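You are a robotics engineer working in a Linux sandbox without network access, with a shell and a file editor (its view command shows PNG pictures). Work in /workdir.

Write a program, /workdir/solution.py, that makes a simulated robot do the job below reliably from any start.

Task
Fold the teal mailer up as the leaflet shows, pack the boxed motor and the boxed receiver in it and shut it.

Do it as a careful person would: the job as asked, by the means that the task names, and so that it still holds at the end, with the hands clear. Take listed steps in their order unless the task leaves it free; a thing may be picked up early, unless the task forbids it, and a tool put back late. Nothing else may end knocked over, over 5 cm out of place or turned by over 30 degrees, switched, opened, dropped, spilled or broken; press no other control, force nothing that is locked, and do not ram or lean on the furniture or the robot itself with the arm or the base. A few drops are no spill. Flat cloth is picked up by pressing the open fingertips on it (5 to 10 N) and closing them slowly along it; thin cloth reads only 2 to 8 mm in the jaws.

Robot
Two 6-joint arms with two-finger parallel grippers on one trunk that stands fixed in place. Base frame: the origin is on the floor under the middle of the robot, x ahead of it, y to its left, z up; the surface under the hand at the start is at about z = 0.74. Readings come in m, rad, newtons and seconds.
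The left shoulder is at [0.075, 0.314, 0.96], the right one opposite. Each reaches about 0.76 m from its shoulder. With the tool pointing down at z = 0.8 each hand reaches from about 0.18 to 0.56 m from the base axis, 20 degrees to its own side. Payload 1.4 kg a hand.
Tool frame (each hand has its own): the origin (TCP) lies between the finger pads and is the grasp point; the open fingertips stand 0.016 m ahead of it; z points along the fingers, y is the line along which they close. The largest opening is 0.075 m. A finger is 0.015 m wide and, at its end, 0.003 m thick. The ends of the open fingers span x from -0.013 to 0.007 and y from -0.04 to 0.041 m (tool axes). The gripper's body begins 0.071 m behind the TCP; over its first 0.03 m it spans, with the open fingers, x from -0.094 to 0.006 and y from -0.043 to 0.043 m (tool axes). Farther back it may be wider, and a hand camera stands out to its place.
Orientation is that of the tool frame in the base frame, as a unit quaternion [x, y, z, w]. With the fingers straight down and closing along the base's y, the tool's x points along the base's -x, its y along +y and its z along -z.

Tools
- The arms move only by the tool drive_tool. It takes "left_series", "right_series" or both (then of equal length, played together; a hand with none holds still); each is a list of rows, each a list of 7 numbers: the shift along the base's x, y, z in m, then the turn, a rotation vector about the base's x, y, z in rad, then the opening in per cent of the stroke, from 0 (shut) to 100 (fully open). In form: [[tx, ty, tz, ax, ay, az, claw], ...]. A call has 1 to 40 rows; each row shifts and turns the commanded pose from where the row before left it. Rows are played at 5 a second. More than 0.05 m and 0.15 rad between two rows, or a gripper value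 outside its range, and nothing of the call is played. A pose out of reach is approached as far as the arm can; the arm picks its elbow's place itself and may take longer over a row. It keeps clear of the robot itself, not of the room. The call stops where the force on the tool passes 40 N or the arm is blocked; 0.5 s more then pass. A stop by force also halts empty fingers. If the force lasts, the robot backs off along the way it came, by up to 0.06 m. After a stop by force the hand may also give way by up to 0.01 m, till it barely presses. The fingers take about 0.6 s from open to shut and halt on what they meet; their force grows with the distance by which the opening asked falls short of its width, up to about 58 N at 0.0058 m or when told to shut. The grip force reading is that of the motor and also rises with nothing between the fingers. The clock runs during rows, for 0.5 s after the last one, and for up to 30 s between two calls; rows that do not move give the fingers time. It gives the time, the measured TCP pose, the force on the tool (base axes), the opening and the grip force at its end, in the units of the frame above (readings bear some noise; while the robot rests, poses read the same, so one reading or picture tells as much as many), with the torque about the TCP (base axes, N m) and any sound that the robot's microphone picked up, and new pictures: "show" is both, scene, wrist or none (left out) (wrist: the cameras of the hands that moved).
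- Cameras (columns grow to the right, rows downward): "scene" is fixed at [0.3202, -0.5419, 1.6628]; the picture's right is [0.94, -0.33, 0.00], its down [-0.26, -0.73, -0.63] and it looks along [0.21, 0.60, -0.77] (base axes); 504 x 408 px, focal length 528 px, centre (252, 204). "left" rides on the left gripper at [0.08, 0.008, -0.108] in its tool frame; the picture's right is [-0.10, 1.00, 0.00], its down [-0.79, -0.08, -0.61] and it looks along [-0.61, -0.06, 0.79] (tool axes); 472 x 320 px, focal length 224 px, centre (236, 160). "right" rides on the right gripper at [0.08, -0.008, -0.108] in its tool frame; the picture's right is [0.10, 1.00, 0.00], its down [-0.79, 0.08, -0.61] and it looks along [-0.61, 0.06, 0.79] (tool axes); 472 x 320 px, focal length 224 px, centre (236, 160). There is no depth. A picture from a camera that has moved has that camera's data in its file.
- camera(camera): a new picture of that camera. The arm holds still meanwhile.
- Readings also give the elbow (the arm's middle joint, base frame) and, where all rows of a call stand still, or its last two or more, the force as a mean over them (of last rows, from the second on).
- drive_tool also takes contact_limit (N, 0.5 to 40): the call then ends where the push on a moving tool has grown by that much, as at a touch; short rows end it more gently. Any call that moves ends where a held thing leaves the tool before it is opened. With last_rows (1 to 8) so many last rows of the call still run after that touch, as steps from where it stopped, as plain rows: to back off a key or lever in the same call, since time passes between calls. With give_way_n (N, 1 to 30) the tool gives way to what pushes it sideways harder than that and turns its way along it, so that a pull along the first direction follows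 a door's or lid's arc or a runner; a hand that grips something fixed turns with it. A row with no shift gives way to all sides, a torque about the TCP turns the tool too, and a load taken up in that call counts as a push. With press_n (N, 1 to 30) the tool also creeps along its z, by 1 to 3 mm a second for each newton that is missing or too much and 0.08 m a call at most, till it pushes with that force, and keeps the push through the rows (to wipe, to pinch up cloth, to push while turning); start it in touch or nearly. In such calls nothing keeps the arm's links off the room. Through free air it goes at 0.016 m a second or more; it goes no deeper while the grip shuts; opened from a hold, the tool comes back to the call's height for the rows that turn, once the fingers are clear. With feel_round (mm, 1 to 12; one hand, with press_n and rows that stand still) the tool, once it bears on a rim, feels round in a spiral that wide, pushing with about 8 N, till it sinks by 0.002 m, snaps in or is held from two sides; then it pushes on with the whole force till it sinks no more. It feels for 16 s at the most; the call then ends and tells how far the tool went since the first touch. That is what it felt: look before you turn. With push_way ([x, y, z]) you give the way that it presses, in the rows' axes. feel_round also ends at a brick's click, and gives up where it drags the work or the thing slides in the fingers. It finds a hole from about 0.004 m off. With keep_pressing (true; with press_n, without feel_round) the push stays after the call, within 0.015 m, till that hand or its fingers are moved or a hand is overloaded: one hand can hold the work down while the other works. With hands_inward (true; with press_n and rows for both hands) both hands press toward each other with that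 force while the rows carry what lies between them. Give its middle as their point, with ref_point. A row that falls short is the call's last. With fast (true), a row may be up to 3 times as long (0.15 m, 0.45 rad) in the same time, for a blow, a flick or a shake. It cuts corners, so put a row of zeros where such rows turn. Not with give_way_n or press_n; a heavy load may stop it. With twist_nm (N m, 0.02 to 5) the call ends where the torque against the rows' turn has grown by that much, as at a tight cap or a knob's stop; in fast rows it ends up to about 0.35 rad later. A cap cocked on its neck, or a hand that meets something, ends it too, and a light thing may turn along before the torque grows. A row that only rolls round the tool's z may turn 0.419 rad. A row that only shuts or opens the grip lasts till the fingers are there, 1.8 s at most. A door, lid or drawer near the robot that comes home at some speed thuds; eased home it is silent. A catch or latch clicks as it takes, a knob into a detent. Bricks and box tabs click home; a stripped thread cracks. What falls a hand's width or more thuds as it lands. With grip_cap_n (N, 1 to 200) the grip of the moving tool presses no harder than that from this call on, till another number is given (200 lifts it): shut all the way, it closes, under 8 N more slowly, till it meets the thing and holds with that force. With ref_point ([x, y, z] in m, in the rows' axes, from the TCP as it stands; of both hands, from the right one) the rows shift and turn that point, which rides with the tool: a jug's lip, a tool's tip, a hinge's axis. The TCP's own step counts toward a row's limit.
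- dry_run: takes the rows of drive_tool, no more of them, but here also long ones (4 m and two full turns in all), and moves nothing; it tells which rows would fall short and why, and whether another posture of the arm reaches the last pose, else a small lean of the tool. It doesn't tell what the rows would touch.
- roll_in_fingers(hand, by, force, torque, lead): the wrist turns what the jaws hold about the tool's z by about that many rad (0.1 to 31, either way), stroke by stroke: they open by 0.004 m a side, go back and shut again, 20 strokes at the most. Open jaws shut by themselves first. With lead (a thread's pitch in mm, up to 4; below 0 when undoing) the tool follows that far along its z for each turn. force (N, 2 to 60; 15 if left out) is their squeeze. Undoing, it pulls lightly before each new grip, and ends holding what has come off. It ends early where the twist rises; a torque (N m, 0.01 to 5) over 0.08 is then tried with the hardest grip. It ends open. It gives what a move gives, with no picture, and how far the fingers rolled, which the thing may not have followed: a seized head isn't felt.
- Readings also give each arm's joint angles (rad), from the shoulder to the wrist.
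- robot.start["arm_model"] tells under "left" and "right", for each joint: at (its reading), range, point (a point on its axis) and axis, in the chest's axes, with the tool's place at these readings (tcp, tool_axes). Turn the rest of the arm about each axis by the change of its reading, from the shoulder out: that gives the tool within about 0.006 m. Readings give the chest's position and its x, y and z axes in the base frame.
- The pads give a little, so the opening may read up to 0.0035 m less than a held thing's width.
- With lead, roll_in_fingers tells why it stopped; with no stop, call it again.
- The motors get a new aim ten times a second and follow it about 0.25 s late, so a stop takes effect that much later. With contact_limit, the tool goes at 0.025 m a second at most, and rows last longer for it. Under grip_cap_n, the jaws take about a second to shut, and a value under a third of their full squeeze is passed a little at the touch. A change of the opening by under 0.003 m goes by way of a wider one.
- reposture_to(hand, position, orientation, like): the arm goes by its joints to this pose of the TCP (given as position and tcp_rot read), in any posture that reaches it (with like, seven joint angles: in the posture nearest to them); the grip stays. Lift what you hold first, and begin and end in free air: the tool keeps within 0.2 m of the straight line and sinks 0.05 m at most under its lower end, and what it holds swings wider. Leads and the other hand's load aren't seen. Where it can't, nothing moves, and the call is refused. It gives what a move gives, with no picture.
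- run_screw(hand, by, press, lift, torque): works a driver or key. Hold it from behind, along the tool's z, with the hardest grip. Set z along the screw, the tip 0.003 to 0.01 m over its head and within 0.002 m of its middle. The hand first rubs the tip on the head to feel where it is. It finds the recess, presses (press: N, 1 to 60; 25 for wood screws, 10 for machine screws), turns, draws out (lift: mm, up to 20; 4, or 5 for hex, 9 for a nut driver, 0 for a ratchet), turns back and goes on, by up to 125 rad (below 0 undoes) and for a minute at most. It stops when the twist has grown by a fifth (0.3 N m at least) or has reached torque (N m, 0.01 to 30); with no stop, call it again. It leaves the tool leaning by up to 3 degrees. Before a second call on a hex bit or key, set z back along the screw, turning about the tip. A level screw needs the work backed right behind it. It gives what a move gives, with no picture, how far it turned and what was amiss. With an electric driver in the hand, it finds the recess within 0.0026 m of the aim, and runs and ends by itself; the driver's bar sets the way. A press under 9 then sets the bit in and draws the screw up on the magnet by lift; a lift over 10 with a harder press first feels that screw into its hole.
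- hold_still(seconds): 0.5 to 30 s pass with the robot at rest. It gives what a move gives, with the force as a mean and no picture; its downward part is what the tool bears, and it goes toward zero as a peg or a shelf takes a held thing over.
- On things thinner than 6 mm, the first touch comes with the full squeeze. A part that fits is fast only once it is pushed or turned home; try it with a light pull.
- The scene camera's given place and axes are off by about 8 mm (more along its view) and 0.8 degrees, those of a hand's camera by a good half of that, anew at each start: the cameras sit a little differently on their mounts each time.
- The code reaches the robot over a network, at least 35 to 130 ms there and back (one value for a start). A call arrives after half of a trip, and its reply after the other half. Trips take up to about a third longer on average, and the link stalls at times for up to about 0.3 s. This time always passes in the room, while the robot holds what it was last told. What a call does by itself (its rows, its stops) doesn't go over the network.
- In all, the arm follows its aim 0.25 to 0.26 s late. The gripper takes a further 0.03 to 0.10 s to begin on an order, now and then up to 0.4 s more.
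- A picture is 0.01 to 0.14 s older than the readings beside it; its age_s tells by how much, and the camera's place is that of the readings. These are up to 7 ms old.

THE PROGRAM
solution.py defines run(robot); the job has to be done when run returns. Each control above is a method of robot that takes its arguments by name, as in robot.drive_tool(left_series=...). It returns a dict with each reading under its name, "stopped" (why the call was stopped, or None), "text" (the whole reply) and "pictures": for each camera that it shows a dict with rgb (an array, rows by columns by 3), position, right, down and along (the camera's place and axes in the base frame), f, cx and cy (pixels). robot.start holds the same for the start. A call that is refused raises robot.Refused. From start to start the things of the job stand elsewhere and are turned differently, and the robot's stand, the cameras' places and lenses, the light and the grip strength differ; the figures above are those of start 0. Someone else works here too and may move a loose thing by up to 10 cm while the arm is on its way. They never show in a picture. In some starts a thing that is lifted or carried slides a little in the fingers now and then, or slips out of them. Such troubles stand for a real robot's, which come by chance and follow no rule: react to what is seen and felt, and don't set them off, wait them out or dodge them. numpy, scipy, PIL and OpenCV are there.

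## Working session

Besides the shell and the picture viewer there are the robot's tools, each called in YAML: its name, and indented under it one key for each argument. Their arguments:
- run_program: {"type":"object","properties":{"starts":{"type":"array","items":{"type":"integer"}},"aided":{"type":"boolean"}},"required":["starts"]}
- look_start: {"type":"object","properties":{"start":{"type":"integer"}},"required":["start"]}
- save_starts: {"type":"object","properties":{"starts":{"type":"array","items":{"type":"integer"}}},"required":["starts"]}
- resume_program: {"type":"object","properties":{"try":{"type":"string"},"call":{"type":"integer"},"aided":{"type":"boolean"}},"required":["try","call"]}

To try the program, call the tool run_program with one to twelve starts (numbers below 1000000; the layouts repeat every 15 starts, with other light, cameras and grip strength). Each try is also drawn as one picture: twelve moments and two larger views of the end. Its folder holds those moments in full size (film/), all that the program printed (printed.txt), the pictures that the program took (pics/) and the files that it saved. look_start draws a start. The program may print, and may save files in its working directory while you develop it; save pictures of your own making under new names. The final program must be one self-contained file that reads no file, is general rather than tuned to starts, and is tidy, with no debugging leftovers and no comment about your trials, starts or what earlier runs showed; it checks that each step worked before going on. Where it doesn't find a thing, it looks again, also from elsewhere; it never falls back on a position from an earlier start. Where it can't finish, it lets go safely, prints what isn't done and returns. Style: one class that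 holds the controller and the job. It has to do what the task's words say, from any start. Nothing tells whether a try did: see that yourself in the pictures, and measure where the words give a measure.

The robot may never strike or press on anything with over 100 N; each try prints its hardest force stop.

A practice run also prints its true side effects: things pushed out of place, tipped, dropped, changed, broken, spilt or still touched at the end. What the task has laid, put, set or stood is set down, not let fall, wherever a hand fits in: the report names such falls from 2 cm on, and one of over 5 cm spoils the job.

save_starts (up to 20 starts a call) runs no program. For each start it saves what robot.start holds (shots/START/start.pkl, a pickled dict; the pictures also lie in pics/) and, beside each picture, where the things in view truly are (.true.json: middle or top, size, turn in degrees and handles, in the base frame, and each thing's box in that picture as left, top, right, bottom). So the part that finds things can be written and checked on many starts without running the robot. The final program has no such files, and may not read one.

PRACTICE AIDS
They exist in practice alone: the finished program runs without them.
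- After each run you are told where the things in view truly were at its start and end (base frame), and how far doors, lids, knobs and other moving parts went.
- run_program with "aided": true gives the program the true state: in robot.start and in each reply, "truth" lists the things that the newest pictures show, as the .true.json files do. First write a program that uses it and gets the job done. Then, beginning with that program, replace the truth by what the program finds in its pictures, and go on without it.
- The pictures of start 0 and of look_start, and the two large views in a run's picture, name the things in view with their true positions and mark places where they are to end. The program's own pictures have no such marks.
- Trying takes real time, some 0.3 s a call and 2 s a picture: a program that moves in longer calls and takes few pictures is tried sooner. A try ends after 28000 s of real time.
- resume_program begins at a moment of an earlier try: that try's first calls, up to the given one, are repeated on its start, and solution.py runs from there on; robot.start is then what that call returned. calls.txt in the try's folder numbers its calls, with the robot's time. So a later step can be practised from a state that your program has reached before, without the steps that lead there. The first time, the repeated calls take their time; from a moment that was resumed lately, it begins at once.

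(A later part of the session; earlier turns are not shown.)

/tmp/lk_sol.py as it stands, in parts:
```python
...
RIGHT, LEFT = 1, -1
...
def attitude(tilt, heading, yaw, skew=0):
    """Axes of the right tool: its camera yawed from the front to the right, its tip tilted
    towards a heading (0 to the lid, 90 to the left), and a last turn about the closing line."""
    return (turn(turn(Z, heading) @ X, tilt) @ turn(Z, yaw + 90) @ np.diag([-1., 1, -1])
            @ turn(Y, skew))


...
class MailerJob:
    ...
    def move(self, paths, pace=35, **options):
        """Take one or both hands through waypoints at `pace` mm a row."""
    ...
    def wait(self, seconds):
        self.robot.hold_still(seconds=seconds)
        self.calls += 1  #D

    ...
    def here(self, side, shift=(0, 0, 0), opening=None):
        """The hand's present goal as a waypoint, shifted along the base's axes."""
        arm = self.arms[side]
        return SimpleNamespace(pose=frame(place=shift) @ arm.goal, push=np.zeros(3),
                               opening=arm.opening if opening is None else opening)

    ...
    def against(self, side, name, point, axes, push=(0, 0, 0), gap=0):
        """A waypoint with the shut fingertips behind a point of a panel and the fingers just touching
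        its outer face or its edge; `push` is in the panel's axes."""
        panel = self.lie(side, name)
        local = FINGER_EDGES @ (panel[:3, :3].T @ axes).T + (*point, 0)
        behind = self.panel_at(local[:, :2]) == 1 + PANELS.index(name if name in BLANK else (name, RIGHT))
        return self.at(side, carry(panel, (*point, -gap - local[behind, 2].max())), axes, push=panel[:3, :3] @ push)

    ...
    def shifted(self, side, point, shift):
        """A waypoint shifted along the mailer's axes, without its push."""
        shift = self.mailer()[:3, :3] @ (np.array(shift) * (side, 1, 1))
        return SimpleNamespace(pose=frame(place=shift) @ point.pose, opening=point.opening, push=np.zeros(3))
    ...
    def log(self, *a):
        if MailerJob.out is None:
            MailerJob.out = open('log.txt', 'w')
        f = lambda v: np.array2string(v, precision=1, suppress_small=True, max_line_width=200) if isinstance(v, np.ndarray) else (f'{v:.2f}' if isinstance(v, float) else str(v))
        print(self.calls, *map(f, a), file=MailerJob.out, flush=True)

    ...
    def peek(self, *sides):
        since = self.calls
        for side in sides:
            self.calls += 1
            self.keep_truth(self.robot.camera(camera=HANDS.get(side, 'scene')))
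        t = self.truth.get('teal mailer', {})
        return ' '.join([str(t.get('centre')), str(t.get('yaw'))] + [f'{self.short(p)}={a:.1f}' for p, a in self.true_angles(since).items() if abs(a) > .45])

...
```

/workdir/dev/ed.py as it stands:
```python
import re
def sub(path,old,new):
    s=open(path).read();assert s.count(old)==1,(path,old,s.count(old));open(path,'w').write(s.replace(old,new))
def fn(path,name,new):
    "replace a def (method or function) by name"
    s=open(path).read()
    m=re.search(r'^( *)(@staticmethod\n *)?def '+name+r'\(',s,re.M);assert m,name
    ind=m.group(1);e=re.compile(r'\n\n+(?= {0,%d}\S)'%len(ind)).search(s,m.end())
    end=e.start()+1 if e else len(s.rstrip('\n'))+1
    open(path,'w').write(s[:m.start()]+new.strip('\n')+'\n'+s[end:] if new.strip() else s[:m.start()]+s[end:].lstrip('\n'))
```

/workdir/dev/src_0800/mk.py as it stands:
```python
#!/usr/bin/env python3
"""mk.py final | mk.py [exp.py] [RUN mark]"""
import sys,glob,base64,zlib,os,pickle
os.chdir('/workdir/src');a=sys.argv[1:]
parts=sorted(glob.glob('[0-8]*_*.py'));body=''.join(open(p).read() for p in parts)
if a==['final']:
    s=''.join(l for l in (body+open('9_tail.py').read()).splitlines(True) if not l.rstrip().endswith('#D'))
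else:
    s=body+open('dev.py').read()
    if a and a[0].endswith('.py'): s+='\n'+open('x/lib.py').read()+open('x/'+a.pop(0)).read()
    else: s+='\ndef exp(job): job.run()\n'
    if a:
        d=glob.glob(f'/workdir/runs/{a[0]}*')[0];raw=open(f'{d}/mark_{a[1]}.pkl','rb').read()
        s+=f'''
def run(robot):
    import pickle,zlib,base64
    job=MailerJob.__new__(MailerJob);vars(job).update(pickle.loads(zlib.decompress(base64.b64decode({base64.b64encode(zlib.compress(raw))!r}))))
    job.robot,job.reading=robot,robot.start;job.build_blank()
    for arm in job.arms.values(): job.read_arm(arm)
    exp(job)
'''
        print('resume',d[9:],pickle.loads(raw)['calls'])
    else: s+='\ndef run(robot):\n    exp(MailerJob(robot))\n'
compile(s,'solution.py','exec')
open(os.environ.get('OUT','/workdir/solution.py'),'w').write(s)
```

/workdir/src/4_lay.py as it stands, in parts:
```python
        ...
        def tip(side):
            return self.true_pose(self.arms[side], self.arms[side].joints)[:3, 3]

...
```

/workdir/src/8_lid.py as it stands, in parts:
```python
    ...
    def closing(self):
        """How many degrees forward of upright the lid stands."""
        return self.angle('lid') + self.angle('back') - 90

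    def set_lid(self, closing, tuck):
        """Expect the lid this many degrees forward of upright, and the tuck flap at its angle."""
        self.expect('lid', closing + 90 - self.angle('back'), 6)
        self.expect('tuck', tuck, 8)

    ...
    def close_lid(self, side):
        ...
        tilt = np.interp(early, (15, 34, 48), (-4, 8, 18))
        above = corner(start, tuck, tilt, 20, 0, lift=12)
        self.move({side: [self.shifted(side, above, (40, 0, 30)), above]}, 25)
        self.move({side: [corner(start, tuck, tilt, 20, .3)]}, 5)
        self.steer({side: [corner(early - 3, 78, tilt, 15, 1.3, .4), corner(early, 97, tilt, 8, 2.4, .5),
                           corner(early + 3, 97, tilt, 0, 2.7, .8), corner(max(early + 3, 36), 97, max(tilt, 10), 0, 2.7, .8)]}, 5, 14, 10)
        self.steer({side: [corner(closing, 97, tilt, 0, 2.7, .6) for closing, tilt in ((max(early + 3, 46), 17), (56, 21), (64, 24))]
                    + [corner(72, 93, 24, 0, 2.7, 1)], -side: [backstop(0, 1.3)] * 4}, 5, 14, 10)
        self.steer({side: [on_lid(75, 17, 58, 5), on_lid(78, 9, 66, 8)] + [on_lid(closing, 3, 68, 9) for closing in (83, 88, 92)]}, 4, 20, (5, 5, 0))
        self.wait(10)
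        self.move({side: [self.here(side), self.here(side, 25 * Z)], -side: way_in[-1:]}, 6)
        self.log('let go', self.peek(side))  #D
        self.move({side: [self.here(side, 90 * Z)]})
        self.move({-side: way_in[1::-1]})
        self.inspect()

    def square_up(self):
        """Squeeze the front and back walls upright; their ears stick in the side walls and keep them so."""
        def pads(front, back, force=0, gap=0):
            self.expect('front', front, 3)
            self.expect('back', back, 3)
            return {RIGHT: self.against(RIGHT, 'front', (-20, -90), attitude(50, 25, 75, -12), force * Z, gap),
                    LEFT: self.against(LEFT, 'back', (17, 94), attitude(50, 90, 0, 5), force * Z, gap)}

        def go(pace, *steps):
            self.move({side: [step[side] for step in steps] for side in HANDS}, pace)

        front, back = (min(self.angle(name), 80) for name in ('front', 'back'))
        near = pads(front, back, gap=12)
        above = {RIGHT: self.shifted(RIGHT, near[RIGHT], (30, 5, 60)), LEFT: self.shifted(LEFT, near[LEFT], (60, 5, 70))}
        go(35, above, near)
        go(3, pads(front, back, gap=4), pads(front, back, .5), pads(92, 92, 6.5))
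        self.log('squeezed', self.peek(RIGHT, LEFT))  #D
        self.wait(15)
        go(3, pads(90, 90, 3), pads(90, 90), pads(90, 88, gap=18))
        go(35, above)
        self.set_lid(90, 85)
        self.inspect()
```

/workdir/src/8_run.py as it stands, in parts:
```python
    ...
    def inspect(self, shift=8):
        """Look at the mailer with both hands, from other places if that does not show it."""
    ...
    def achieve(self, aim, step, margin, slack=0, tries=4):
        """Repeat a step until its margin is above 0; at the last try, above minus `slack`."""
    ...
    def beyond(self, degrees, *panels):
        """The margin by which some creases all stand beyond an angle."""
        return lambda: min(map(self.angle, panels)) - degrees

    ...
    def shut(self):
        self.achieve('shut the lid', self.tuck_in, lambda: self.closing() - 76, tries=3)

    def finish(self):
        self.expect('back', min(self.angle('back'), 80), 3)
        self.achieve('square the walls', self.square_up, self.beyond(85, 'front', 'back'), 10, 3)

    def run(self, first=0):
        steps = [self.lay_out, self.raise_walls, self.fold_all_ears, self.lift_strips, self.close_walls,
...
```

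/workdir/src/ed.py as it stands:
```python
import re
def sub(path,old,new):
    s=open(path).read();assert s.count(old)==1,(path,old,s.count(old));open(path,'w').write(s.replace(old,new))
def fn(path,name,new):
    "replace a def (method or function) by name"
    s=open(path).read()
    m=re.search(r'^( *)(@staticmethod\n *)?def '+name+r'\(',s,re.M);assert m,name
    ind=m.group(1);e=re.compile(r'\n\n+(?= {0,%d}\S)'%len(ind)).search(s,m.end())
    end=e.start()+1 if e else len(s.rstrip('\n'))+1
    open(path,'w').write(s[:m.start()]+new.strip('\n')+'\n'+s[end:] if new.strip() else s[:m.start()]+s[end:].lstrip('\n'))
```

```bash
cd /workdir/runs; for s in 45 51 52 54 57; do echo == $s; grep -A40 "MARK s7" 108_start$s/log.txt | tail -13 | cut -c1-200; done; cat ../src/1_arm.py
```

```text
== 45
466   steer 1 [-7.1  1.   2.4] [-5.  -0.4  0. ] [0.398, -0.006, 0.741] -88.0 front=81.0 back=80.9 lid=102.2 tuck=75.7 Rfe=89.2 Rw=90.5 Ro=89.4 Rt=89.2 Ri=90.1 Lbe=89.2 Lw=92.0 Li=90.1
469 let go [0.399, -0.004, 0.741] -88.0 front=81.0 back=80.5 lid=102.6 tuck=75.2 Rfe=89.2 Rw=90.5 Rt=89.1 Ri=90.1 Lbe=89.2 Lw=92.0 Lt=89.2 Li=90.1
474 LOOK [1, -1] 0.69/235 [399.2  -4.2] -88.0 d [-9.3 -6.1] front=99 back=82(80) lid=96(103) tuck=80~8 Rfe=99~3(89) Rbe=88~3(89) Rw=91(90) Ro=90(89) Rt=86~4(89) Ri=92~5(90) Lfe=94~3(89) Lbe=84~3(89) L
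474 TRY shut the lid 0 margin 12.0
474 MARK s8 t=1028
475 LEAN [1, -1] 2.95
476 LEAN [1, -1] 2.01
478 squeezed [0.399, -0.005, 0.744] -86.0 front=91.3 back=80.8 lid=102.1 tuck=76.2 Rfe=89.3 Rw=90.5 Rt=89.1 Ri=90.1 Lfe=89.3 Lbe=89.4 Lw=92.0 Lo=89.4 Lt=89.1 Li=90.1
480 LEAN [1, -1] 2.42
484 LOOK [1, -1] 0.63/220 [398.3  -5.5] -84.4 d [-0.9 -1.3] front=91 back=88(89) lid=95~5(93) tuck=55~8(86) Rfe=99~3(89) Rbe=88~3(89) Rw=91(90) Ro=90(90) Rt=86~4(89) Ri=92~5(90) Lfe=94~3(89) Lbe=84~3(
484 TRY square the walls 0 margin 2.7
484 MARK s9 t=1089
487 END [0.4, -0.005, 0.741] -84.0 front=91.3 back=89.2 lid=93.4 tuck=86.0 Rfe=89.4 Rbe=89.3 Rw=90.5 Ro=89.5 Rt=89.1 Ri=90.2 Lfe=89.4 Lw=91.9 Lo=89.5 Lt=89.1 Li=90.1
== 51
473   steer 1 [-8.9  3.8 14.4] [-3.7 -3.9  0. ] [0.393, -0.015, 0.741] -89.0 front=79.8 back=80.2 lid=102.9 tuck=74.9 Rfe=89.2 Rw=93.9 Ro=89.4 Rt=87.5 Ri=91.8 Lbe=89.2 Lw=90.6 Lt=87.5
475   steer 1 [-8.9  1.8 10.5] [-5.  -1.4  0. ] [0.394, -0.015, 0.741] -89.0 front=79.8 back=80.2 lid=102.9 tuck=74.9 Rfe=89.2 Rw=93.9 Ro=89.4 Rt=87.5 Ri=91.8 Lbe=89.2 Lw=90.6 Lt=87.5
477   steer 1 [-8.9  0.6  6. ] [-5.  -0.3  0. ] [0.394, -0.015, 0.741] -89.0 front=79.8 back=80.2 lid=103.0 tuck=74.8 Rfe=89.2 Rw=93.9 Ro=89.4 Rt=87.5 Ri=91.8 Lbe=89.2 Lw=90.6 Lt=87.5
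479   steer 1 [-8.8  0.2  2.5] [-5.  -0.1  0. ] [0.394, -0.015, 0.741] -89.0 front=79.8 back=79.9 lid=103.2 tuck=74.5 Rfe=89.2 Rw=93.9 Ro=89.4 Rt=87.5 Ri=91.8 Lbe=89.2 Lw=90.6 Lt=87.5
482 let go [0.394, -0.015, 0.741] -89.0 front=79.9 back=79.1 lid=100.7 tuck=76.0 Rfe=89.2 Rw=93.9 Rt=87.1 Ri=92.2 Lbe=89.2 Lw=90.6 Lt=87.1 Li=92.2
487 LOOK [1, -1] 0.66/248 [399.9  -0.9] -87.6 d [-7.8 -5.7] front=98 back=81 lid=95(101) tuck=80~8 Rfe=95~3(89) Rbe=88~3(89) Rw=95(94) Ro=90(89) Rt=87~5(87) Ri=92~5(92) Lfe=94~3(89) Lbe=85~4(89) Lw=92
487 TRY shut the lid 0 margin 9.6
487 MARK s8 t=1038
491 squeezed [0.394, -0.014, 0.744] -88.0 front=91.3 back=79.5 lid=100.1 tuck=78.3 Rfe=89.3 Rt=87.1 Ri=92.2 Lfe=89.3 Lbe=89.4 Lw=90.6 Lo=89.4 Lt=87.1 Li=92.2
497 LOOK [1, -1] 0.77/227 [397.3   0.7] -85.5 d [-2.6  1.6] front=91 back=88(89) lid=88(90) tuck=85~8(89) Rfe=95~3 Rbe=88~3 Rw=95(94) Ro=89(90) Rt=87~5(87) Ri=92~5(92) Lfe=94~3(89) Lbe=85~4(89) Lw=92(
497 TRY square the walls 0 margin 2.6
497 MARK s9 t=1098
500 END [0.394, -0.014, 0.741] -88.0 front=91.3 back=89.0 lid=90.3 tuck=89.3 Rw=93.9 Ro=89.5 Rt=87.0 Ri=92.2 Lfe=89.4 Lbe=89.3 Lw=90.6 Lo=89.5 Lt=87.0 Li=92.2
== 52
453   steer 1 [-8.4  2.8  1.8] [-4.8  5.2  0. ] [0.382, 0.001, 0.741] -84.0 front=80.0 back=79.2 lid=103.9 tuck=73.7 Rfe=89.2 Rw=92.7 Ro=89.4 Rt=86.2 Ri=93.0 Lbe=89.2 Lw=90.4 Lt=86.1
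456 let go [0.386, 0.008, 0.741] -84.0 front=80.0 back=78.0 lid=105.1 tuck=72.3 Rfe=89.2 Rw=92.7 Rt=85.6 Ri=93.6 Lbe=89.2 Lw=90.4 Lt=85.4 Li=93.9
461 LOOK [1, -1] 0.73/265 [395.2   2.7] -84.8 d [-5.6 -2.9] front=79 back=79 lid=100~5(105) tuck=80~8 Rfe=94~3(89) Rbe=88~3(89) Rw=94(93) Ro=91(89) Rt=88~4(86) Ri=92~5(94) Lfe=94~3(89) Lbe=87~3(89) Lw
461 TRY shut the lid 0 margin 12.5
461 MARK s8 t=948
462 LEAN [1, -1] 5.06
463 LEAN [1, -1] 4.51
465 squeezed [0.386, 0.007, 0.745] -82.0 front=91.3 back=78.5 lid=104.5 tuck=73.5 Rfe=89.3 Rt=85.6 Ri=93.6 Lfe=89.3 Lbe=89.5 Lw=90.4 Lo=89.5 Lt=85.4 Li=93.9
467 LEAN [1, -1] 4.03
471 LOOK [1, -1] 0.78/249 [393.6   1.3] -81.8 d [-1.6 -1.4] front=92 back=88 lid=102~5(93) tuck=57~7 Rfe=94~3(89) Rbe=88~3(89) Rw=94(93) Ro=91(90) Rt=88~4(86) Ri=92~5(94) Lfe=94~3(89) Lbe=87~3(89) Lw=
471 TRY square the walls 0 margin 3.1
471 MARK s9 t=996
474 END [0.386, 0.007, 0.741] -81.0 front=91.3 back=89.2 lid=93.4 Rfe=89.4 Rbe=89.3 Rw=92.7 Ro=89.5 Rt=85.6 Ri=93.7 Lfe=89.4 Lbe=89.3 Lw=90.4 Lo=89.5 Lt=85.4 Li=93.9
== 54
488   steer 1 [-4.5 -6.8  5.1] [-3.1 -4.   0. ] [0.424, 0.004, 0.741] -88.0 front=79.3 back=79.8 lid=86.8 tuck=82.2 Rfe=89.2 Rw=90.3 Ro=89.3 Rt=86.6 Ri=92.7 Lbe=89.2 Lw=89.0 Li=92.8
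490   steer 1 [-4.9 -6.5 10.3] [-5. -5.  0.] [0.419, 0.003, 0.741] -89.0 front=79.1 back=79.8 lid=101.1 tuck=76.0 Rfe=89.2 Rbe=89.2 Rw=90.3 Ro=89.4 Rt=86.6 Ri=92.7 Lbe=89.2 Lw=89.0
492   steer 1 [-4.  -7.6  6.3] [-5. -5.  0.] [0.419, 0.003, 0.741] -89.0 front=79.0 back=79.7 lid=102.2 tuck=75.1 Rfe=89.2 Rbe=89.2 Rw=90.3 Ro=89.3 Rt=86.6 Ri=92.7 Lbe=89.2 Lw=89.0
494   steer 1 [-3.5 -8.2  3.1] [-5. -5.  0.] [0.419, 0.003, 0.741] -89.0 front=78.9 back=79.7 lid=103.1 tuck=74.5 Rfe=89.2 Rbe=89.2 Rw=90.3 Ro=89.3 Rt=86.6 Ri=92.7 Lbe=89.2 Lw=89.0
497 let go [0.415, 0.004, 0.741] -89.0 front=78.6 back=79.7 lid=103.3 tuck=74.2 Rfe=89.2 Rw=90.3 Rt=86.5 Ri=92.8 Lfe=89.2 Lbe=89.2 Lw=89.0 Lt=86.4
502 LOOK [1, -1] 0.60/233 [412.6   0.4] -88.9 d [-11.5   0.9] front=97 back=78 lid=96 tuck=79~5 Rfe=97~8(89) Rbe=86~7(89) Rw=90(90) Ro=88(89) Rt=97~4(86) Ri=92~5(93) Lfe=93~8(89) Lbe=86~8(89) Lw=89(89
502 TRY shut the lid 0 margin 8.1
502 MARK s8 t=1108
506 squeezed [0.417, 0.003, 0.745] -87.0 front=79.1 back=80.0 lid=103.0 tuck=74.7 Rfe=89.2 Rw=90.3 Rt=86.5 Ri=92.8 Lfe=89.2 Lbe=89.2 Lw=89.0 Lo=89.4 Lt=86.4 Li=92.9
512 LOOK [1, -1] 0.74/240 [410.3   1.2] -86.3 d [-2.4  0.7] front=91(91) back=88~3(89) lid=118~6(94) tuck=55~8(86) Rfe=97~8 Rbe=86~7 Rw=90(90) Ro=87(90) Rt=97~4(86) Ri=92~5(93) Lfe=93~8 Lbe=86~8(89) L
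512 TRY square the walls 0 margin 2.9
512 MARK s9 t=1168
515 END [0.411, 0.003, 0.741] -85.0 front=91.3 back=89.3 lid=93.6 tuck=85.8 Rw=90.3 Ro=89.5 Rt=86.4 Ri=92.9 Lw=89.0 Lo=89.5 Lt=86.3 Li=93.0
== 57
505   steer 1 [-8.5  5.7 15.6] [-0.8 -5.   0. ] [0.406, -0.004, 0.741] -86.0 front=82.3 back=82.2 lid=100.9 tuck=77.3 Rfe=89.2 Rw=88.9 Ro=89.4 Rt=91.0 Ri=88.2 Lbe=89.2 Lw=88.9 Li=88.3
507   steer 1 [-8.3  3.6 11.1] [-5.1 -1.1  0. ] [0.407, -0.004, 0.741] -86.0 front=82.3 back=82.2 lid=100.9 tuck=77.2 Rfe=89.2 Rw=88.9 Ro=89.4 Rt=91.0 Ri=88.2 Lbe=89.2 Lw=88.9 Lt=91.0
509   steer 1 [-7.5  2.9  6.6] [-4.9  1.1  0. ] [0.407, -0.004, 0.741] -86.0 front=82.3 back=82.1 lid=101.0 tuck=77.1 Rfe=89.2 Rw=88.9 Ro=89.4 Rt=91.0 Ri=88.2 Lbe=89.2 Lw=88.9 Lt=91.0
511   steer 1 [-7.6  1.8  2.9] [-4.8  2.8  0. ] [0.407, -0.004, 0.741] -86.0 front=82.3 back=82.0 lid=101.1 tuck=77.0 Rfe=89.2 Rw=88.9 Ro=89.4 Rt=91.0 Ri=88.2 Lbe=89.2 Lw=88.9 Lt=91.0
514 let go [0.408, -0.001, 0.741] -86.0 front=82.3 back=81.5 lid=101.5 tuck=76.5 Rfe=89.2 Rw=88.9 Rt=91.0 Ri=88.3 Lbe=89.2 Lw=88.9 Lt=90.9 Li=88.3
519 LOOK [1, -1] 0.71/246 [408.1  -0.5] -86.3 d [-8.3 -5.6] front=99 back=81 lid=94(102) tuck=73~6 Rfe=98~7(89) Rbe=89~8(89) Rw=87(89) Ro=89(89) Rt=98~3(91) Ri=91~4(88) Lfe=91~8 Lbe=85~8(89) Lw=87(89)
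519 TRY shut the lid 0 margin 9.2
519 MARK s8 t=1162
523 squeezed [0.407, -0.001, 0.744] -85.0 front=91.3 back=81.8 lid=101.2 tuck=77.2 Rfe=89.3 Rw=88.9 Rt=90.9 Ri=88.4 Lfe=89.3 Lbe=89.3 Lw=88.9 Lo=89.4 Lt=90.9 Li=88.4
529 LOOK [1, -1] 0.78/241 [405.2  -1.2] -82.1 d [-2.9 -0.7] front=92(91) back=88(89) lid=101~5(94) tuck=56~7(86) Rfe=98~7 Rbe=89~8 Rw=87(89) Ro=89(90) Rt=98~3(91) Ri=92~4(88) Lfe=91~8 Lbe=85~8(89) Lw=
529 TRY square the walls 0 margin 3.0
529 MARK s9 t=1222
532 END [0.408, -0.001, 0.741] -82.0 front=91.3 back=89.3 lid=93.6 tuck=85.8 Rw=88.9 Ro=89.5 Rt=90.9 Ri=88.4 Lw=88.9 Lo=89.5 Lt=90.9 Li=88.4
    # ---- The arms' geometry ----

    def new_arm(self, side):
        model = self.reading['arm_model'][HANDS[side]]
        chest = np.array(self.reading['chest position']) * 1e3
        axes = np.array(model['axis'])[JOINTS]
        tool = frame(Rotation.from_matrix(np.array(model['tool_axes']).T).as_matrix(),
                     np.array(model['tcp']) * 1e3 + chest) @ frame(place=TIP_AHEAD * Z)
        arm = SimpleNamespace(
            side=side, name=HANDS[side], zero=np.array(model['at'])[JOINTS], tool=tool,
            limits=np.array(model['range'])[JOINTS], axes=axes / np.linalg.norm(axes, axis=1)[:, None],
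            points=np.array(model['point'])[JOINTS] * 1e3 + chest, errors=np.zeros(len(ERROR_SPREAD)),
            local=np.zeros(6), way=np.zeros(6), force=np.zeros(3))
        arm.limits[2] = ELBOW_RANGE
        arm.screws = np.array([(hinge(axis, point, np.pi / 2) - hinge(axis, point, -np.pi / 2)) / 2
                               for axis, point in zip(arm.axes, arm.points)])
        arm.opening = min(STROKE, self.reading[arm.name + '_gripper_width'] * 1e3)
        self.read_arm(arm)
        arm.aim, arm.wanted = arm.read, arm.joints
        arm.goal = self.true_pose(arm, arm.joints)
        arm.mount = np.linalg.inv(arm.read) @ self.given_camera(self.reading['pictures'][arm.name])
        return arm

    def read_arm(self, arm):
        reading = self.reading
        arm.read = frame(Rotation.from_quat(reading[arm.name + '_tcp_rot']).as_matrix(),
                         np.array(reading[arm.name + '_position']) * 1e3) @ frame(place=TIP_AHEAD * Z)
        arm.joints = self.solve(arm, arm.read, np.array(reading[arm.name + '_joint angles'])[JOINTS])[0]
        arm.width = reading[arm.name + '_gripper_width'] * 1e3

    @staticmethod
    def chain(arm, joints):
        """The ideal arm's tip pose, with a point on each joint's axis and those axes."""
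        angles = (joints - arm.zero)[:, None, None]
        links = np.eye(4) + np.sin(angles) * arm.screws + (1 - np.cos(angles)) * (arm.screws @ arm.screws)
        for index in range(1, 6):
            links[index] = links[index - 1] @ links[index]
        points = (links[:, :3, :3] @ arm.points[..., None])[..., 0] + links[:, :3, 3]
        return links[5] @ arm.tool, points, (links[:, :3, :3] @ arm.axes[..., None])[..., 0]

    def levers(self, arm, joints):
        """How the tip moves with each joint."""
        pose, points, axes = self.chain(arm, joints)
        return cross(axes, pose[:3, 3] - points)

    def solve(self, arm, target, joints):
        """The ideal arm's joint angles for a tip pose, and how far they fall short of it."""
        scale = np.r_[1, 1, 1, 200, 200, 200]
        for _ in range(50):
            pose, points, axes = self.chain(arm, joints)
            miss = twist_between(pose, target) * scale
            if np.linalg.norm(miss) < .01:
                break
            slope = np.hstack([cross(axes, pose[:3, 3] - points), 200 * axes]).T
            step = np.linalg.solve(slope.T @ slope + 10 * np.eye(6), slope.T @ miss)
            joints = joints + step * min(1, .4 / np.abs(step).max())
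        return joints, np.linalg.norm(miss)

    def joint_errors(self, arm, joints, errors):
        """By how much the joints truly stand off their readings."""
        pose, points, axes = self.chain(arm, joints)
        middles = np.vstack([(points[1:4] + points[2:5]) / 2, carry(pose, (-35, 0, -130))])
        levers = np.einsum('jk,jki->ji', LINK_WEIGHTS, middles - points[1:5, None])
        result = errors[:6] + errors[6:12] * (joints - USUAL_POSTURE)
        result[1:5] += errors[12:16] * cross(levers, axes[1:5])[:, 2]
        return result

    @staticmethod
    def base_error(errors):
        middle = frame(place=(400, 0, TABLE))
        return nudge(middle, errors[16:22]) @ np.linalg.inv(middle)

    def true_pose(self, arm, joints, errors=None):
        errors = arm.errors if errors is None else errors
        pose = self.chain(arm, joints + self.joint_errors(arm, joints, errors))[0]
        return nudge(self.base_error(errors) @ pose, arm.local)

    def joints_for(self, arm, pose, near):
        """The readings at which the tip truly has this pose."""
        ideal = np.linalg.inv(self.base_error(arm.errors)) @ nudge(pose, -arm.local)
        true, miss = self.solve(arm, ideal, near)
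        joints = true - self.joint_errors(arm, true, arm.errors)
        joints = true - self.joint_errors(arm, joints, arm.errors)
        if miss > .5 or (joints < arm.limits[:, 0] + .03).any() or (joints > arm.limits[:, 1] - .03).any():
            MailerJob.unreach = ('UNREACH', arm.name, carry(np.linalg.inv(self.mailer()), pose[:3, 3]).round(), joints.round(2), round(miss))  #D
            raise Failed(f'the {arm.name} hand cannot reach its place')
        return joints

    def trunk_room(self, arm, joints):
        """How far a hand stays ahead of the robot's trunk."""
        corners = carry(self.chain(arm, joints)[0], self.hand_corners)
        return (corners[:, 0] + np.maximum(corners[:, 2] - TRUNK_TOP, 0)).min() - TRUNK_FRONT

    def joints_near(self, arm, pose, near, lead):
        """The readings for a pose that leave room for a lead; at the end of its reach the tool leans a little."""
        def miss(joints):
            return np.r_[twist_between(self.true_pose(arm, joints), pose) * np.repeat((1, 20), 3),
                         min(0, self.trunk_room(arm, joints + lead) - 2)]

        bounds = arm.limits.T + ((.045,), (-.045,)) - (np.minimum(lead, 0), np.maximum(lead, 0))
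        with suppress(Failed):
            joints = self.joints_for(arm, pose, near)
            if (bounds[0] < joints).all() and (joints < bounds[1]).all() and self.trunk_room(arm, joints + lead) > 2:
                return joints
        fit = least_squares(miss, np.clip(near, *bounds), bounds=bounds, ftol=1e-5)
        self.leaned = max(getattr(self, 'leaned', 0), np.linalg.norm(fit.fun) / 20)  #D
        self.require(np.linalg.norm(fit.fun) < 6, f'the {arm.name} hand cannot reach its place')
        return fit.x

    def tip(self, side):
        """Where the fingertips are, in the mailer's frame as the right hand would have it."""
        arm = self.arms[side]
        place = self.true_pose(arm, arm.joints)[:3, 3]
        return carry(np.linalg.inv(self.mailer()), place) * (side, 1, 1)

    # ---- Motion ----

    def at(self, side, place, axes, opening=0, push=(0, 0, 0), origin=None):
        """A waypoint from its right-handed description in the mailer's (or another) frame."""
        origin = self.mailer() if origin is None else origin
        mirror = np.diag([side, 1., 1])
        pose = origin @ frame(mirror @ axes @ np.diag([1., side, 1]), mirror @ place)
        return SimpleNamespace(pose=pose, opening=opening, push=origin[:3, :3] @ mirror @ push)

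    def plan(self, arm, waypoints, pace):
        """Rows through the waypoints that allow for the joints' friction and for the push."""
        steps, last = [], SimpleNamespace(pose=arm.goal, opening=arm.opening, push=arm.force)
        for number, point in enumerate(waypoints):
            twist = twist_between(last.pose, point.pose)
            length = max(np.linalg.norm(twist[:3]) / pace, np.linalg.norm(twist[3:]) / min(.12, pace / 150),
                         np.linalg.norm(point.push - last.push) / 3, 1)
            shares = np.linspace(0, 1, int(np.ceil(length - .01)) + 1)[1:]
            if point is waypoints[-1] and np.linalg.norm(twist[:3]) / len(shares) > 8:
                shares = np.r_[shares[:-1], 1 - np.array([.4, .12, 0]) / len(shares)]
            steps += [(number, nudge(last.pose, twist * share), point.opening,
                       last.push + (point.push - last.push) * share) for share in shares]
            last = point
        after = SimpleNamespace(**vars(arm))
        rows, after.bound_for = [], []
        for number, pose, opening, push in steps:
            if pose[2, 3] < TABLE - 12:
                raise Failed('a move would go through the table')
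            joints = self.joints_near(arm, pose, after.wanted, self.levers(arm, after.wanted) @ push / STIFFNESS)
            after.way = np.clip(after.way + (joints - after.wanted) / .002, -1, 1)
            lead = FRICTION * after.way + self.levers(arm, joints) @ push / STIFFNESS
            aim = self.chain(arm, joints + lead)[0]
            after.rows = getattr(after, 'rows', [])[:len(rows)] + [(joints, joints + lead, opening)]  #D
            tcp = after.aim @ TCP
            twist = twist_between(tcp, aim @ TCP)
            parts = int(max(np.linalg.norm(twist[:3]) / 49, np.linalg.norm(twist[3:]) / .148)) + 1
            row = np.round(twist / ROW_UNITS / parts, 4)
            rows += [[*row, opening / STROKE * 100]] * parts
            after.bound_for += [number] * parts
            after.aim = nudge(tcp, row * ROW_UNITS * parts) @ np.linalg.inv(TCP)
            after.wanted, after.goal, after.opening, after.force = joints, pose, opening, push
        return rows, after

    def move(self, paths, pace=35, **options):
        """Take one or both hands through waypoints at `pace` mm a row."""
        plans = {side: self.plan(self.arms[side], path, pace) for side, path in paths.items()}
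        count = max(len(rows) for rows, _ in plans.values())
        series = {}
        for side, (rows, after) in plans.items():
            rows += [[0] * 6 + rows[-1][6:]] * (count - len(rows))
            series[after.name + '_series'] = np.array(rows, float).tolist()
            vars(self.arms[side]).update(vars(after))
        for first in range(0, count, 40):
            self.reading = self.robot.drive_tool(
                **{name: rows[first:first + 40] for name, rows in series.items()}, **options)
            self.calls += 1  #D
            for arm in self.arms.values():
                self.read_arm(arm)
            self.trace(paths)  #D
            self.clicked |= 'click' in self.reading['text']
            stopped = self.reading['stopped'] or ''
            if stopped or 'approached as far' in self.reading['text']:
                holding = {side: [SimpleNamespace(pose=arm.goal, opening=arm.opening, push=arm.force)]
                           for side, arm in self.arms.items() if arm.force.any()}
                for side in HANDS if stopped else paths:
                    self.start_afresh(self.arms[side])
                row = re.search(r'row (\d+)', self.reading['text'])
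                if 'left the tool' not in stopped or not row:
                    raise Failed('an arm was stopped on its way')
                # Card that slips between the fingers ends a call too; the rest of the way still holds.
                done = first + int(row[1])
                rest = {side: path[self.arms[side].bound_for[:done][-1]:] for side, path in paths.items()}
                return self.move({**holding, **rest}, pace)

    def travel(self, paths):
        """Take free hands through waypoints, or as near to them as they get."""
        try:
            if paths:
                self.move(paths)
        except Failed:
            for side in paths:
                self.resume_aim(side)

    def steer(self, paths, pace, limit, most):
        """Take hands to one waypoint after another, making up by `most` mm for how far they missed the last."""
        extra = {side: np.zeros(3) for side in paths}
        for points in zip(*paths.values()):
            self.move({side: [SimpleNamespace(**{**vars(point), 'pose': frame(place=extra[side]) @ point.pose})]
                       for side, point in zip(paths, points)}, pace)
            for side, point in zip(paths, points):
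                arm = self.arms[side]
                miss = (point.pose - self.true_pose(arm, arm.joints))[:3, 3]
                self.log('  steer', side, miss @ self.mailer()[:3, :3], extra[side] @ self.mailer()[:3, :3], self.peek(side) if self.angle('tuck') > 20 and side == RIGHT else '')  #D
                self.require(np.linalg.norm(miss) < limit, 'a hand is held up')
                extra[side] = np.clip(extra[side] + .7 * miss, np.negative(most), most)

    def wait(self, seconds):
        self.robot.hold_still(seconds=seconds)
        self.calls += 1  #D

    def start_afresh(self, arm):
        """After a stop the robot aims at where the hand is."""
        arm.aim, arm.wanted, arm.goal = arm.read, arm.joints, self.true_pose(arm, arm.joints)
        arm.way, arm.force = np.zeros(6), np.zeros(3)

    def resume_aim(self, side):
        """Tell the robot outright to aim at where a free hand is."""
        arm = self.arms[side]
        tcp = arm.read @ TCP
        with suppress(self.robot.Refused):
            self.calls += 1  #D
            self.reading = self.robot.reposture_to(
                hand=arm.name, position=(tcp[:3, 3] / 1e3).tolist(), like=self.reading[arm.name + '_joint angles'],
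                orientation=Rotation.from_matrix(tcp[:3, :3]).as_quat().tolist())
            self.start_afresh(arm)
            self.read_arm(arm)

    def felt(self, side):
        """The force that the tip exerts, from how far the joints trail their aims (base axes)."""
        arm = self.arms[side]
        trail = self.solve(arm, arm.aim, arm.joints)[0] - arm.joints - FRICTION * arm.way
        return np.linalg.lstsq(self.levers(arm, arm.joints) / (STIFFNESS * FRICTION)[:, None],
                               trail / FRICTION, rcond=None)[0]

    def here(self, side, shift=(0, 0, 0), opening=None):
        """The hand's present goal as a waypoint, shifted along the base's axes."""
        arm = self.arms[side]
        return SimpleNamespace(pose=frame(place=shift) @ arm.goal, push=np.zeros(3),
                               opening=arm.opening if opening is None else opening)
```

```bash
cd /workdir/src; cat 5_tools.py; cat 7_sides.py
```

```text
    # ---- Handling card ----

    def lie(self, side, name, degrees=None):
        """Where a panel's flat coordinates lie for the right hand, at its own or another angle."""
        panel = name if name in BLANK else (name, side)
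        state = self.state.copy()
        if degrees is not None:
            state[2 + PANELS.index(panel)] = np.radians(degrees)
        mirror = np.diag([side, 1., 1, 1])
        return mirror @ np.linalg.inv(self.mailer()) @ self.panel_frames(state)[0][PANELS.index(panel)] @ mirror

    @staticmethod
    def ahead(axes, way, finger=None):
        """How far the end of the shut fingers, or of one finger, reaches along `way` from its middle."""
        return np.abs(way @ axes) @ (6, 2.5 if finger is None else 1.25, 0)

    def against(self, side, name, point, axes, push=(0, 0, 0), gap=0):
        """A waypoint with the shut fingertips behind a point of a panel and the fingers just touching
        its outer face or its edge; `push` is in the panel's axes."""
        panel = self.lie(side, name)
        local = FINGER_EDGES @ (panel[:3, :3].T @ axes).T + (*point, 0)
        behind = self.panel_at(local[:, :2]) == 1 + PANELS.index(name if name in BLANK else (name, RIGHT))
        return self.at(side, carry(panel, (*point, -gap - local[behind, 2].max())), axes, push=panel[:3, :3] @ push)

    def hold(self, side, place, axes, force=15):
        """Pin the card to the table with shut fingers."""
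        x, y, z = place
        z += self.ahead(axes, Z)
        self.move({side: [self.at(side, (x, y, z) - axes[:, 2] * 45, axes), self.at(side, (x, y, z + 6), axes)]})
        self.move({side: [self.at(side, (x, y, z), axes), self.at(side, (x, y, z), axes, push=-force * Z)]}, 4)

    def let_go(self, side, back=15):
        self.move({side: [self.here(side), self.here(side, 6 * Z),
                          self.here(side, -back * self.arms[side].goal[:3, 2])]}, 12)

    def pry(self, side, name, edge, outward, axes, degrees, force, opening=60):
        """Lift a flat panel by the friction of one fingertip on its edge."""
        lower = axes[:, 1] * -np.sign(axes[2, 1]) * (opening / 2 + 1.25)
        offset = outward * self.ahead(axes, outward, 1) + Z * self.ahead(axes, Z, 1) - lower

        def go(pace, *steps):
            path = []
            for angle, gap, rise, inward, up in steps:
                panel = self.lie(side, name, angle)
                path.append(self.at(side, carry(panel, edge) + offset + gap * outward + rise * Z, axes, opening,
                                    panel[:3, :3] @ (up * Z - inward * outward)))
            self.move({side: path}, pace)

        go(35, (0, 12, 35, 0, 0), (0, 7, 6, 0, 0))
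        self.look(side)
        go(4, (0, 7, 0, 0, 0), (0, 7, 0, 0, -4))
        go(3, (0, 0, 0, 2.5, -4), (0, 0, 0, force + 2.5, -3.5))
        go(3, (0, 0, 0, force, -1), (0, 0, 0, force, 0),
           *[(angle, 0, 0, force, force * .4) for angle in np.linspace(0, degrees, 5)[1:]])
        self.log(self.peek(side))  #D
        go(6, (degrees * .6, 0, 0, force / 2, 0), (degrees / 2, 0, 0, 0, 0), (degrees / 2, 20, 0, 0, 0))

    def note(self, side, name, degrees, doubt=8):
        self.expect(name if name in BLANK else (name, side), degrees, doubt)

    def pinch(self, side, name, degrees, point, axes, opening=0, back=0, **options):
        """A waypoint with the fingers about a panel that stands at this angle; `axes` are given for the flat panel."""
        panel = self.lie(side, name, degrees)
        return self.at(side, carry(panel, (*point, CARD / 2) - back * axes[:, 2]), panel[:3, :3] @ axes, opening, **options)

    def shifted(self, side, point, shift):
        """A waypoint shifted along the mailer's axes, without its push."""
        shift = self.mailer()[:3, :3] @ (np.array(shift) * (side, 1, 1))
        return SimpleNamespace(pose=frame(place=shift) @ point.pose, opening=point.opening, push=np.zeros(3))
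    # ---- Side walls ----

    def strip(self, side):
        return [self.angle((name, side)) for name in ('outer', 'top', 'inner')]

    def note_strip(self, side, *degrees):
        for name, value in zip(('outer', 'top', 'inner'), degrees):
            self.note(side, name, value, 8 if name == 'outer' else 4)

    def lift_strip(self, side):
        """Get the fingertips under a side strip while the mailer is tipped, and crease its outer wall."""
        def poker(degrees, force=0, gap=0):
            self.note_strip(side, degrees, force * 3, force * 2)
            return self.against(side, 'inner', (185, -8), attitude(50, 90, 0, -20), force * Z, gap)

        self.slide_mailer(self.target)
        under = self.at(side, (187, -10, 9), attitude(50, 90, 0, -20))
        self.move({side: [self.shifted(side, under, (70, 0, 90)), self.shifted(side, under, (60, 0, 30))]})
        self.move({-side: [self.at(-side, (40, 50, 140), attitude(14, 45, 70))]})
        release = self.tip_up(-side, 28, self.angle('back') - 5)
        self.move({side: [self.shifted(side, under, (30, 0, 3)), under]}, 12)
        self.move({-side: release + [self.at(-side, (35, 65, 125), attitude(14, 60, 50))]}, 15)
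        self.pin(-side, self.angle('back'))
        self.move({side: [poker(degrees, 1.4) for degrees in range(20, 91, 10)]}, 8)
        self.log('raised', self.peek(-side))  #D
        self.move({side: [poker(70, .7), poker(48), poker(40, gap=10)]}, 14)
        self.move({side: [self.shifted(side, poker(40, gap=10), (45, 0, 15))]})
        self.note_strip(side, 41, 1, 1)
        self.look(side, -side, shift=8)
        self.let_go(-side, 110)
        self.inspect()

    def wrap_strip(self, side):
        """Lead the strip over the ears and down into the mailer with one finger."""
        def finger(angles, normal=0, push=(0, 0, 0), gap=0, opening=58):
            self.note_strip(side, *angles)
            opening = min(opening, .7 * sum(angles))
            panel = self.lie(side, 'inner')
            tilt = np.interp(sum(angles), (90, 135, 160, 195, 220, 240), (48, 50, 40, 31, 18, 4))
            axes = attitude(tilt, 90, 0, np.interp(sum(angles), (100, 200), (-20, -32)))
            place = carry(panel, (188, -8, -gap - self.ahead(axes, panel[:3, 2], 1)))
            return self.at(side, place + turn(Y, tilt) @ X * opening / 2, axes, opening, panel[:3, 2] * normal + push)

        rest = np.minimum(self.strip(side), (89, 75, 35))
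        start = finger(rest, gap=5)
        self.move({side: [self.shifted(side, start, (35, 0, np.interp(sum(rest), (50, 170), (-5, 55))))]})
        self.move({side: [start]}, 10)
        for group in [[((60, 3, 2), 1), ((75, 4, 3), 1.3), ((89, 6, 5), 1.6), ((90, 16, 12), 2.6),
                       ((90, 35, 11), 2.2), ((90, 55, 9), 1.8, -.5 * X), ((90, 75, 10), 1.5, -X)],
                      [((89, 92, 18), 1.8, -X), ((88, 92, 40), 2), ((88, 90, 60), 2)]]:
            self.move({side: [finger(np.maximum(angles, rest), *step) for angles, *step in group]}, 5)
            self.log(group[-1][0], self.peek(-side))  #D
        self.move({side: [finger((88, 90, 60), 2, opening=opening) for opening in (50, 42, 36)]}, 5)

    def seat_tab(self, side):
        """Squeeze the folded wall lightly and stroke down it, until its tab clicks into the slot."""
        def jaws(opening, height=24, down=0, outside=87.4):
            return self.at(side, (outside - max(opening, 12.5) / 2, 2, height), attitude(-4, 90, 0, -32), opening, -down * Z)

        self.move({side: [jaws(opening) for opening in (28, 28, 22, 22, 18, 18)]}, 5)
        for opening, squeeze, down in TAB_STROKES:
            self.move({side: [jaws(18, 29)] * 2 + [jaws(opening, 29)] * 3}, 4, grip_cap_n=squeeze)
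            self.move({side: [jaws(opening, 21, .6 * down), jaws(opening, 13, down)]}, 2)
            self.log('stroked', opening, squeeze, down, self.tip(side), self.arms[side].width, self.clicked, self.peek(-side))  #D
            height = max(self.tip(side)[2], 13)
            self.move({side: [jaws(opening, height, 2)] + [jaws(18, height, 2)] * 3}, 4)
            if self.clicked or height > 42:
                break
        self.move({side: [jaws(30, outside=97)] * 3}, 5, grip_cap_n=200)
        self.log('open', self.peek(-side))  #D
        self.move({side: [jaws(30, 90, outside=97)]}, 12)
        self.note_strip(side, *(89, 82, 97) if self.clicked else (54, 48, 64))

    def press_wall(self, side):
        """Press a side wall's top level, so that its tab goes home and its creases take a set."""
        def presser(height, force=0):
            return self.at(side, (77, 0, height + 3), attitude(0, 90, 0, -32), push=-force * Z)

        self.move({side: [presser(85), presser(85), presser(68)]}, 15)
        self.move({side: [presser(61), presser(61, 12)]}, 3)
        self.log('pressed', self.peek(-side))  #D
        self.wait(8)
        self.move({side: [presser(61), presser(90)]}, 8)
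        self.note_strip(side, 89, 87, 92)

    def lean_lid(self, side):
        """Bend the lid back, out of the hands' way."""
        def finger(degrees, force=0, gap=0):
            self.expect('lid', degrees, 6)
            panel = self.lie(side, 'tuck')
            return self.at(side, carry(panel, (42, 213, CARD + 3 + gap)), attitude(48, 45, 40), push=-force * panel[:3, 2])

        rest = self.angle('lid')
        self.move({side: [finger(rest, gap=45), finger(rest, gap=8)]})
        self.move({side: [finger(degrees, 1.3) for degrees in np.linspace(rest - 8, -42, 5)]}, 10)
        self.wait(6)
        self.move({side: [finger(-25, .5), finger(-10), finger(-10, gap=45)]}, 15)
        self.expect('lid', -20, 8)

    def hold_back_wall(self, side):
        """Take the back wall by an ear and press it down, just short of upright, where it clears the side strip."""
        def grip(degrees, opening=0, back=0, down=0):
            self.expect('back', degrees, 3)
            return self.pinch(side, 'back ear', 83, (105, 74), axes, opening, back, push=-down * Z, origin=origin)

        rest, origin, aim = self.angle('back'), self.mailer(), 88
        self.expect('back', 90, 3)
        axes = self.lie(side, 'back ear', 90)[:3, :3].T @ attitude(-1.5, 90, 0, -50)
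        self.move({side: [grip(rest, 30, 90), grip(rest, 30, 45)]})
        self.move({side: [grip(rest, 30), grip(rest, 12), grip(rest, 0), grip(rest, 0)]}, 10)
        self.move({side: [grip(degrees, down=5) for degrees in np.linspace(rest, aim, 5)]}, 6)
        self.note(side, 'back ear', 85, 4)
        for _ in range(3):
            self.move({side: [grip(aim, down=9), grip(aim, down=14)]}, 6)
            if not self.look(-side, shift=6) or 85.5 < self.angle('back') < 89.3:
                break
            aim += np.clip(87.5 - self.angle('back'), -4, 4)

    def clamp(self, side, y=-6):
        """Hold the mailer by the top of a finished side wall."""
        def jaws(height, opening, down=0):
            return self.at(side, (79.7, y - (height - 46) * .25, height), attitude(1.5, 90, 0, -52), opening, -down * Z)

        self.move({side: [jaws(100, 34), jaws(70, 34), jaws(46, 34)]}, 20)
        self.move({side: [jaws(46, 16), jaws(46, 4), jaws(46, 4), jaws(46, 4, 8)]})

    def release(self, side, crease=0, degrees=0):
        """Let go of a wall, after easing it back about its crease so that it does not snap."""
        arm, origin = self.arms[side], self.mailer()
        pose = origin @ hinge(X, Y * crease, np.radians(degrees)) @ np.linalg.inv(origin) @ self.true_pose(arm, arm.joints)
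        self.move({side: [SimpleNamespace(pose=pose, opening=arm.opening, push=-down * Z) for down in (3, 1)]}, 3)
        self.move({side: [self.here(side, opening=opening) for opening in (8, 8, 12, 12, 18, 18)]})
        self.move({side: [self.here(side, 40 * Z - 35 * pose[:3, 2])]}, 15)

    def carry_mailer(self, side, target):
        """Slide the held mailer until it lies square at the target."""
        arm, start, end = self.arms[side], self.mailer(), self.square_frame(target)
        held = np.linalg.inv(start) @ self.true_pose(arm, arm.joints)
        self.move({side: [SimpleNamespace(pose=origin @ held, opening=arm.opening, push=-Z) for origin in (start, end)]}, 6)
        self.state[:3] = *target, -np.pi / 2

    def slide_mailer(self, target):
        """Take the mailer by its front wall and slide it to a place, unless it lies about there."""
        swing = wrap(self.state[2] + np.pi / 2, 2 * np.pi)
        if np.linalg.norm(np.r_[self.state[:2] - target, 150 * swing]) > 26 and self.closing() < 15:
            side = LEFT if 250 * swing + self.state[1] + target[1] > 0 else RIGHT
            self.log('slide mailer', side, target)  #D
            self.stand_by(-side)
            self.hold_front_wall(side, self.angle('front'))
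            self.carry_mailer(side, target)
            self.release(side)
            self.inspect()
```

```bash
cd /workdir/src; python3 - <<'E'
from ed import *
sub('8_lid.py', "for closing in (83, 88, 92)]}, 4, 20, (5, 5, 0))", "for closing in (83, 88, 92)]}, 4, 30, (5, 5, 0))")
sub('8_lid.py', "    def square_up(self):", '''    def press_lid(self):
        """Press the lid down near its front edge and hold it there, so that its crease takes a set."""
        def presser(closing, force=0, gap=0):
            self.set_lid(closing, 175 - closing)
            return self.against(RIGHT, 'lid', (0, 168), attitude(0, 0, 90, -25), force * Z, gap)

        start = min(self.closing(), 78)
        near = presser(start, gap=12)
        self.move({RIGHT: [self.shifted(RIGHT, near, (20, 0, 50)), near]})
        self.move({RIGHT: [presser(start, 1), presser(92, 8)]}, 3)
        self.log('lid pressed', self.tip(RIGHT), self.peek(LEFT))  #D
        self.wait(15)
        self.move({RIGHT: [presser(90), presser(90, gap=25)]}, 4)
        self.move({RIGHT: [self.here(RIGHT, 70 * Z)]})
        self.inspect()

    def square_up(self):''')
sub('8_run.py', """        self.achieve('shut the lid', self.tuck_in, lambda: self.closing() - 76, tries=3)
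""", """        self.achieve('tuck the lid in', self.tuck_in, lambda: self.closing() - 69, tries=3)
        self.achieve('press the lid down', self.press_lid, lambda: self.closing() - 82, 12, 1)
""")
sub('8_run.py', """self.beyond(85, 'front', 'back'), 10, 3)
""", """self.beyond(85, 'front', 'back'), 10, 3)
        self.achieve('shut the lid', self.press_lid, lambda: self.closing() - 85, 3, 3)
""")
E
./mk.py
```

```text
(no output)
```

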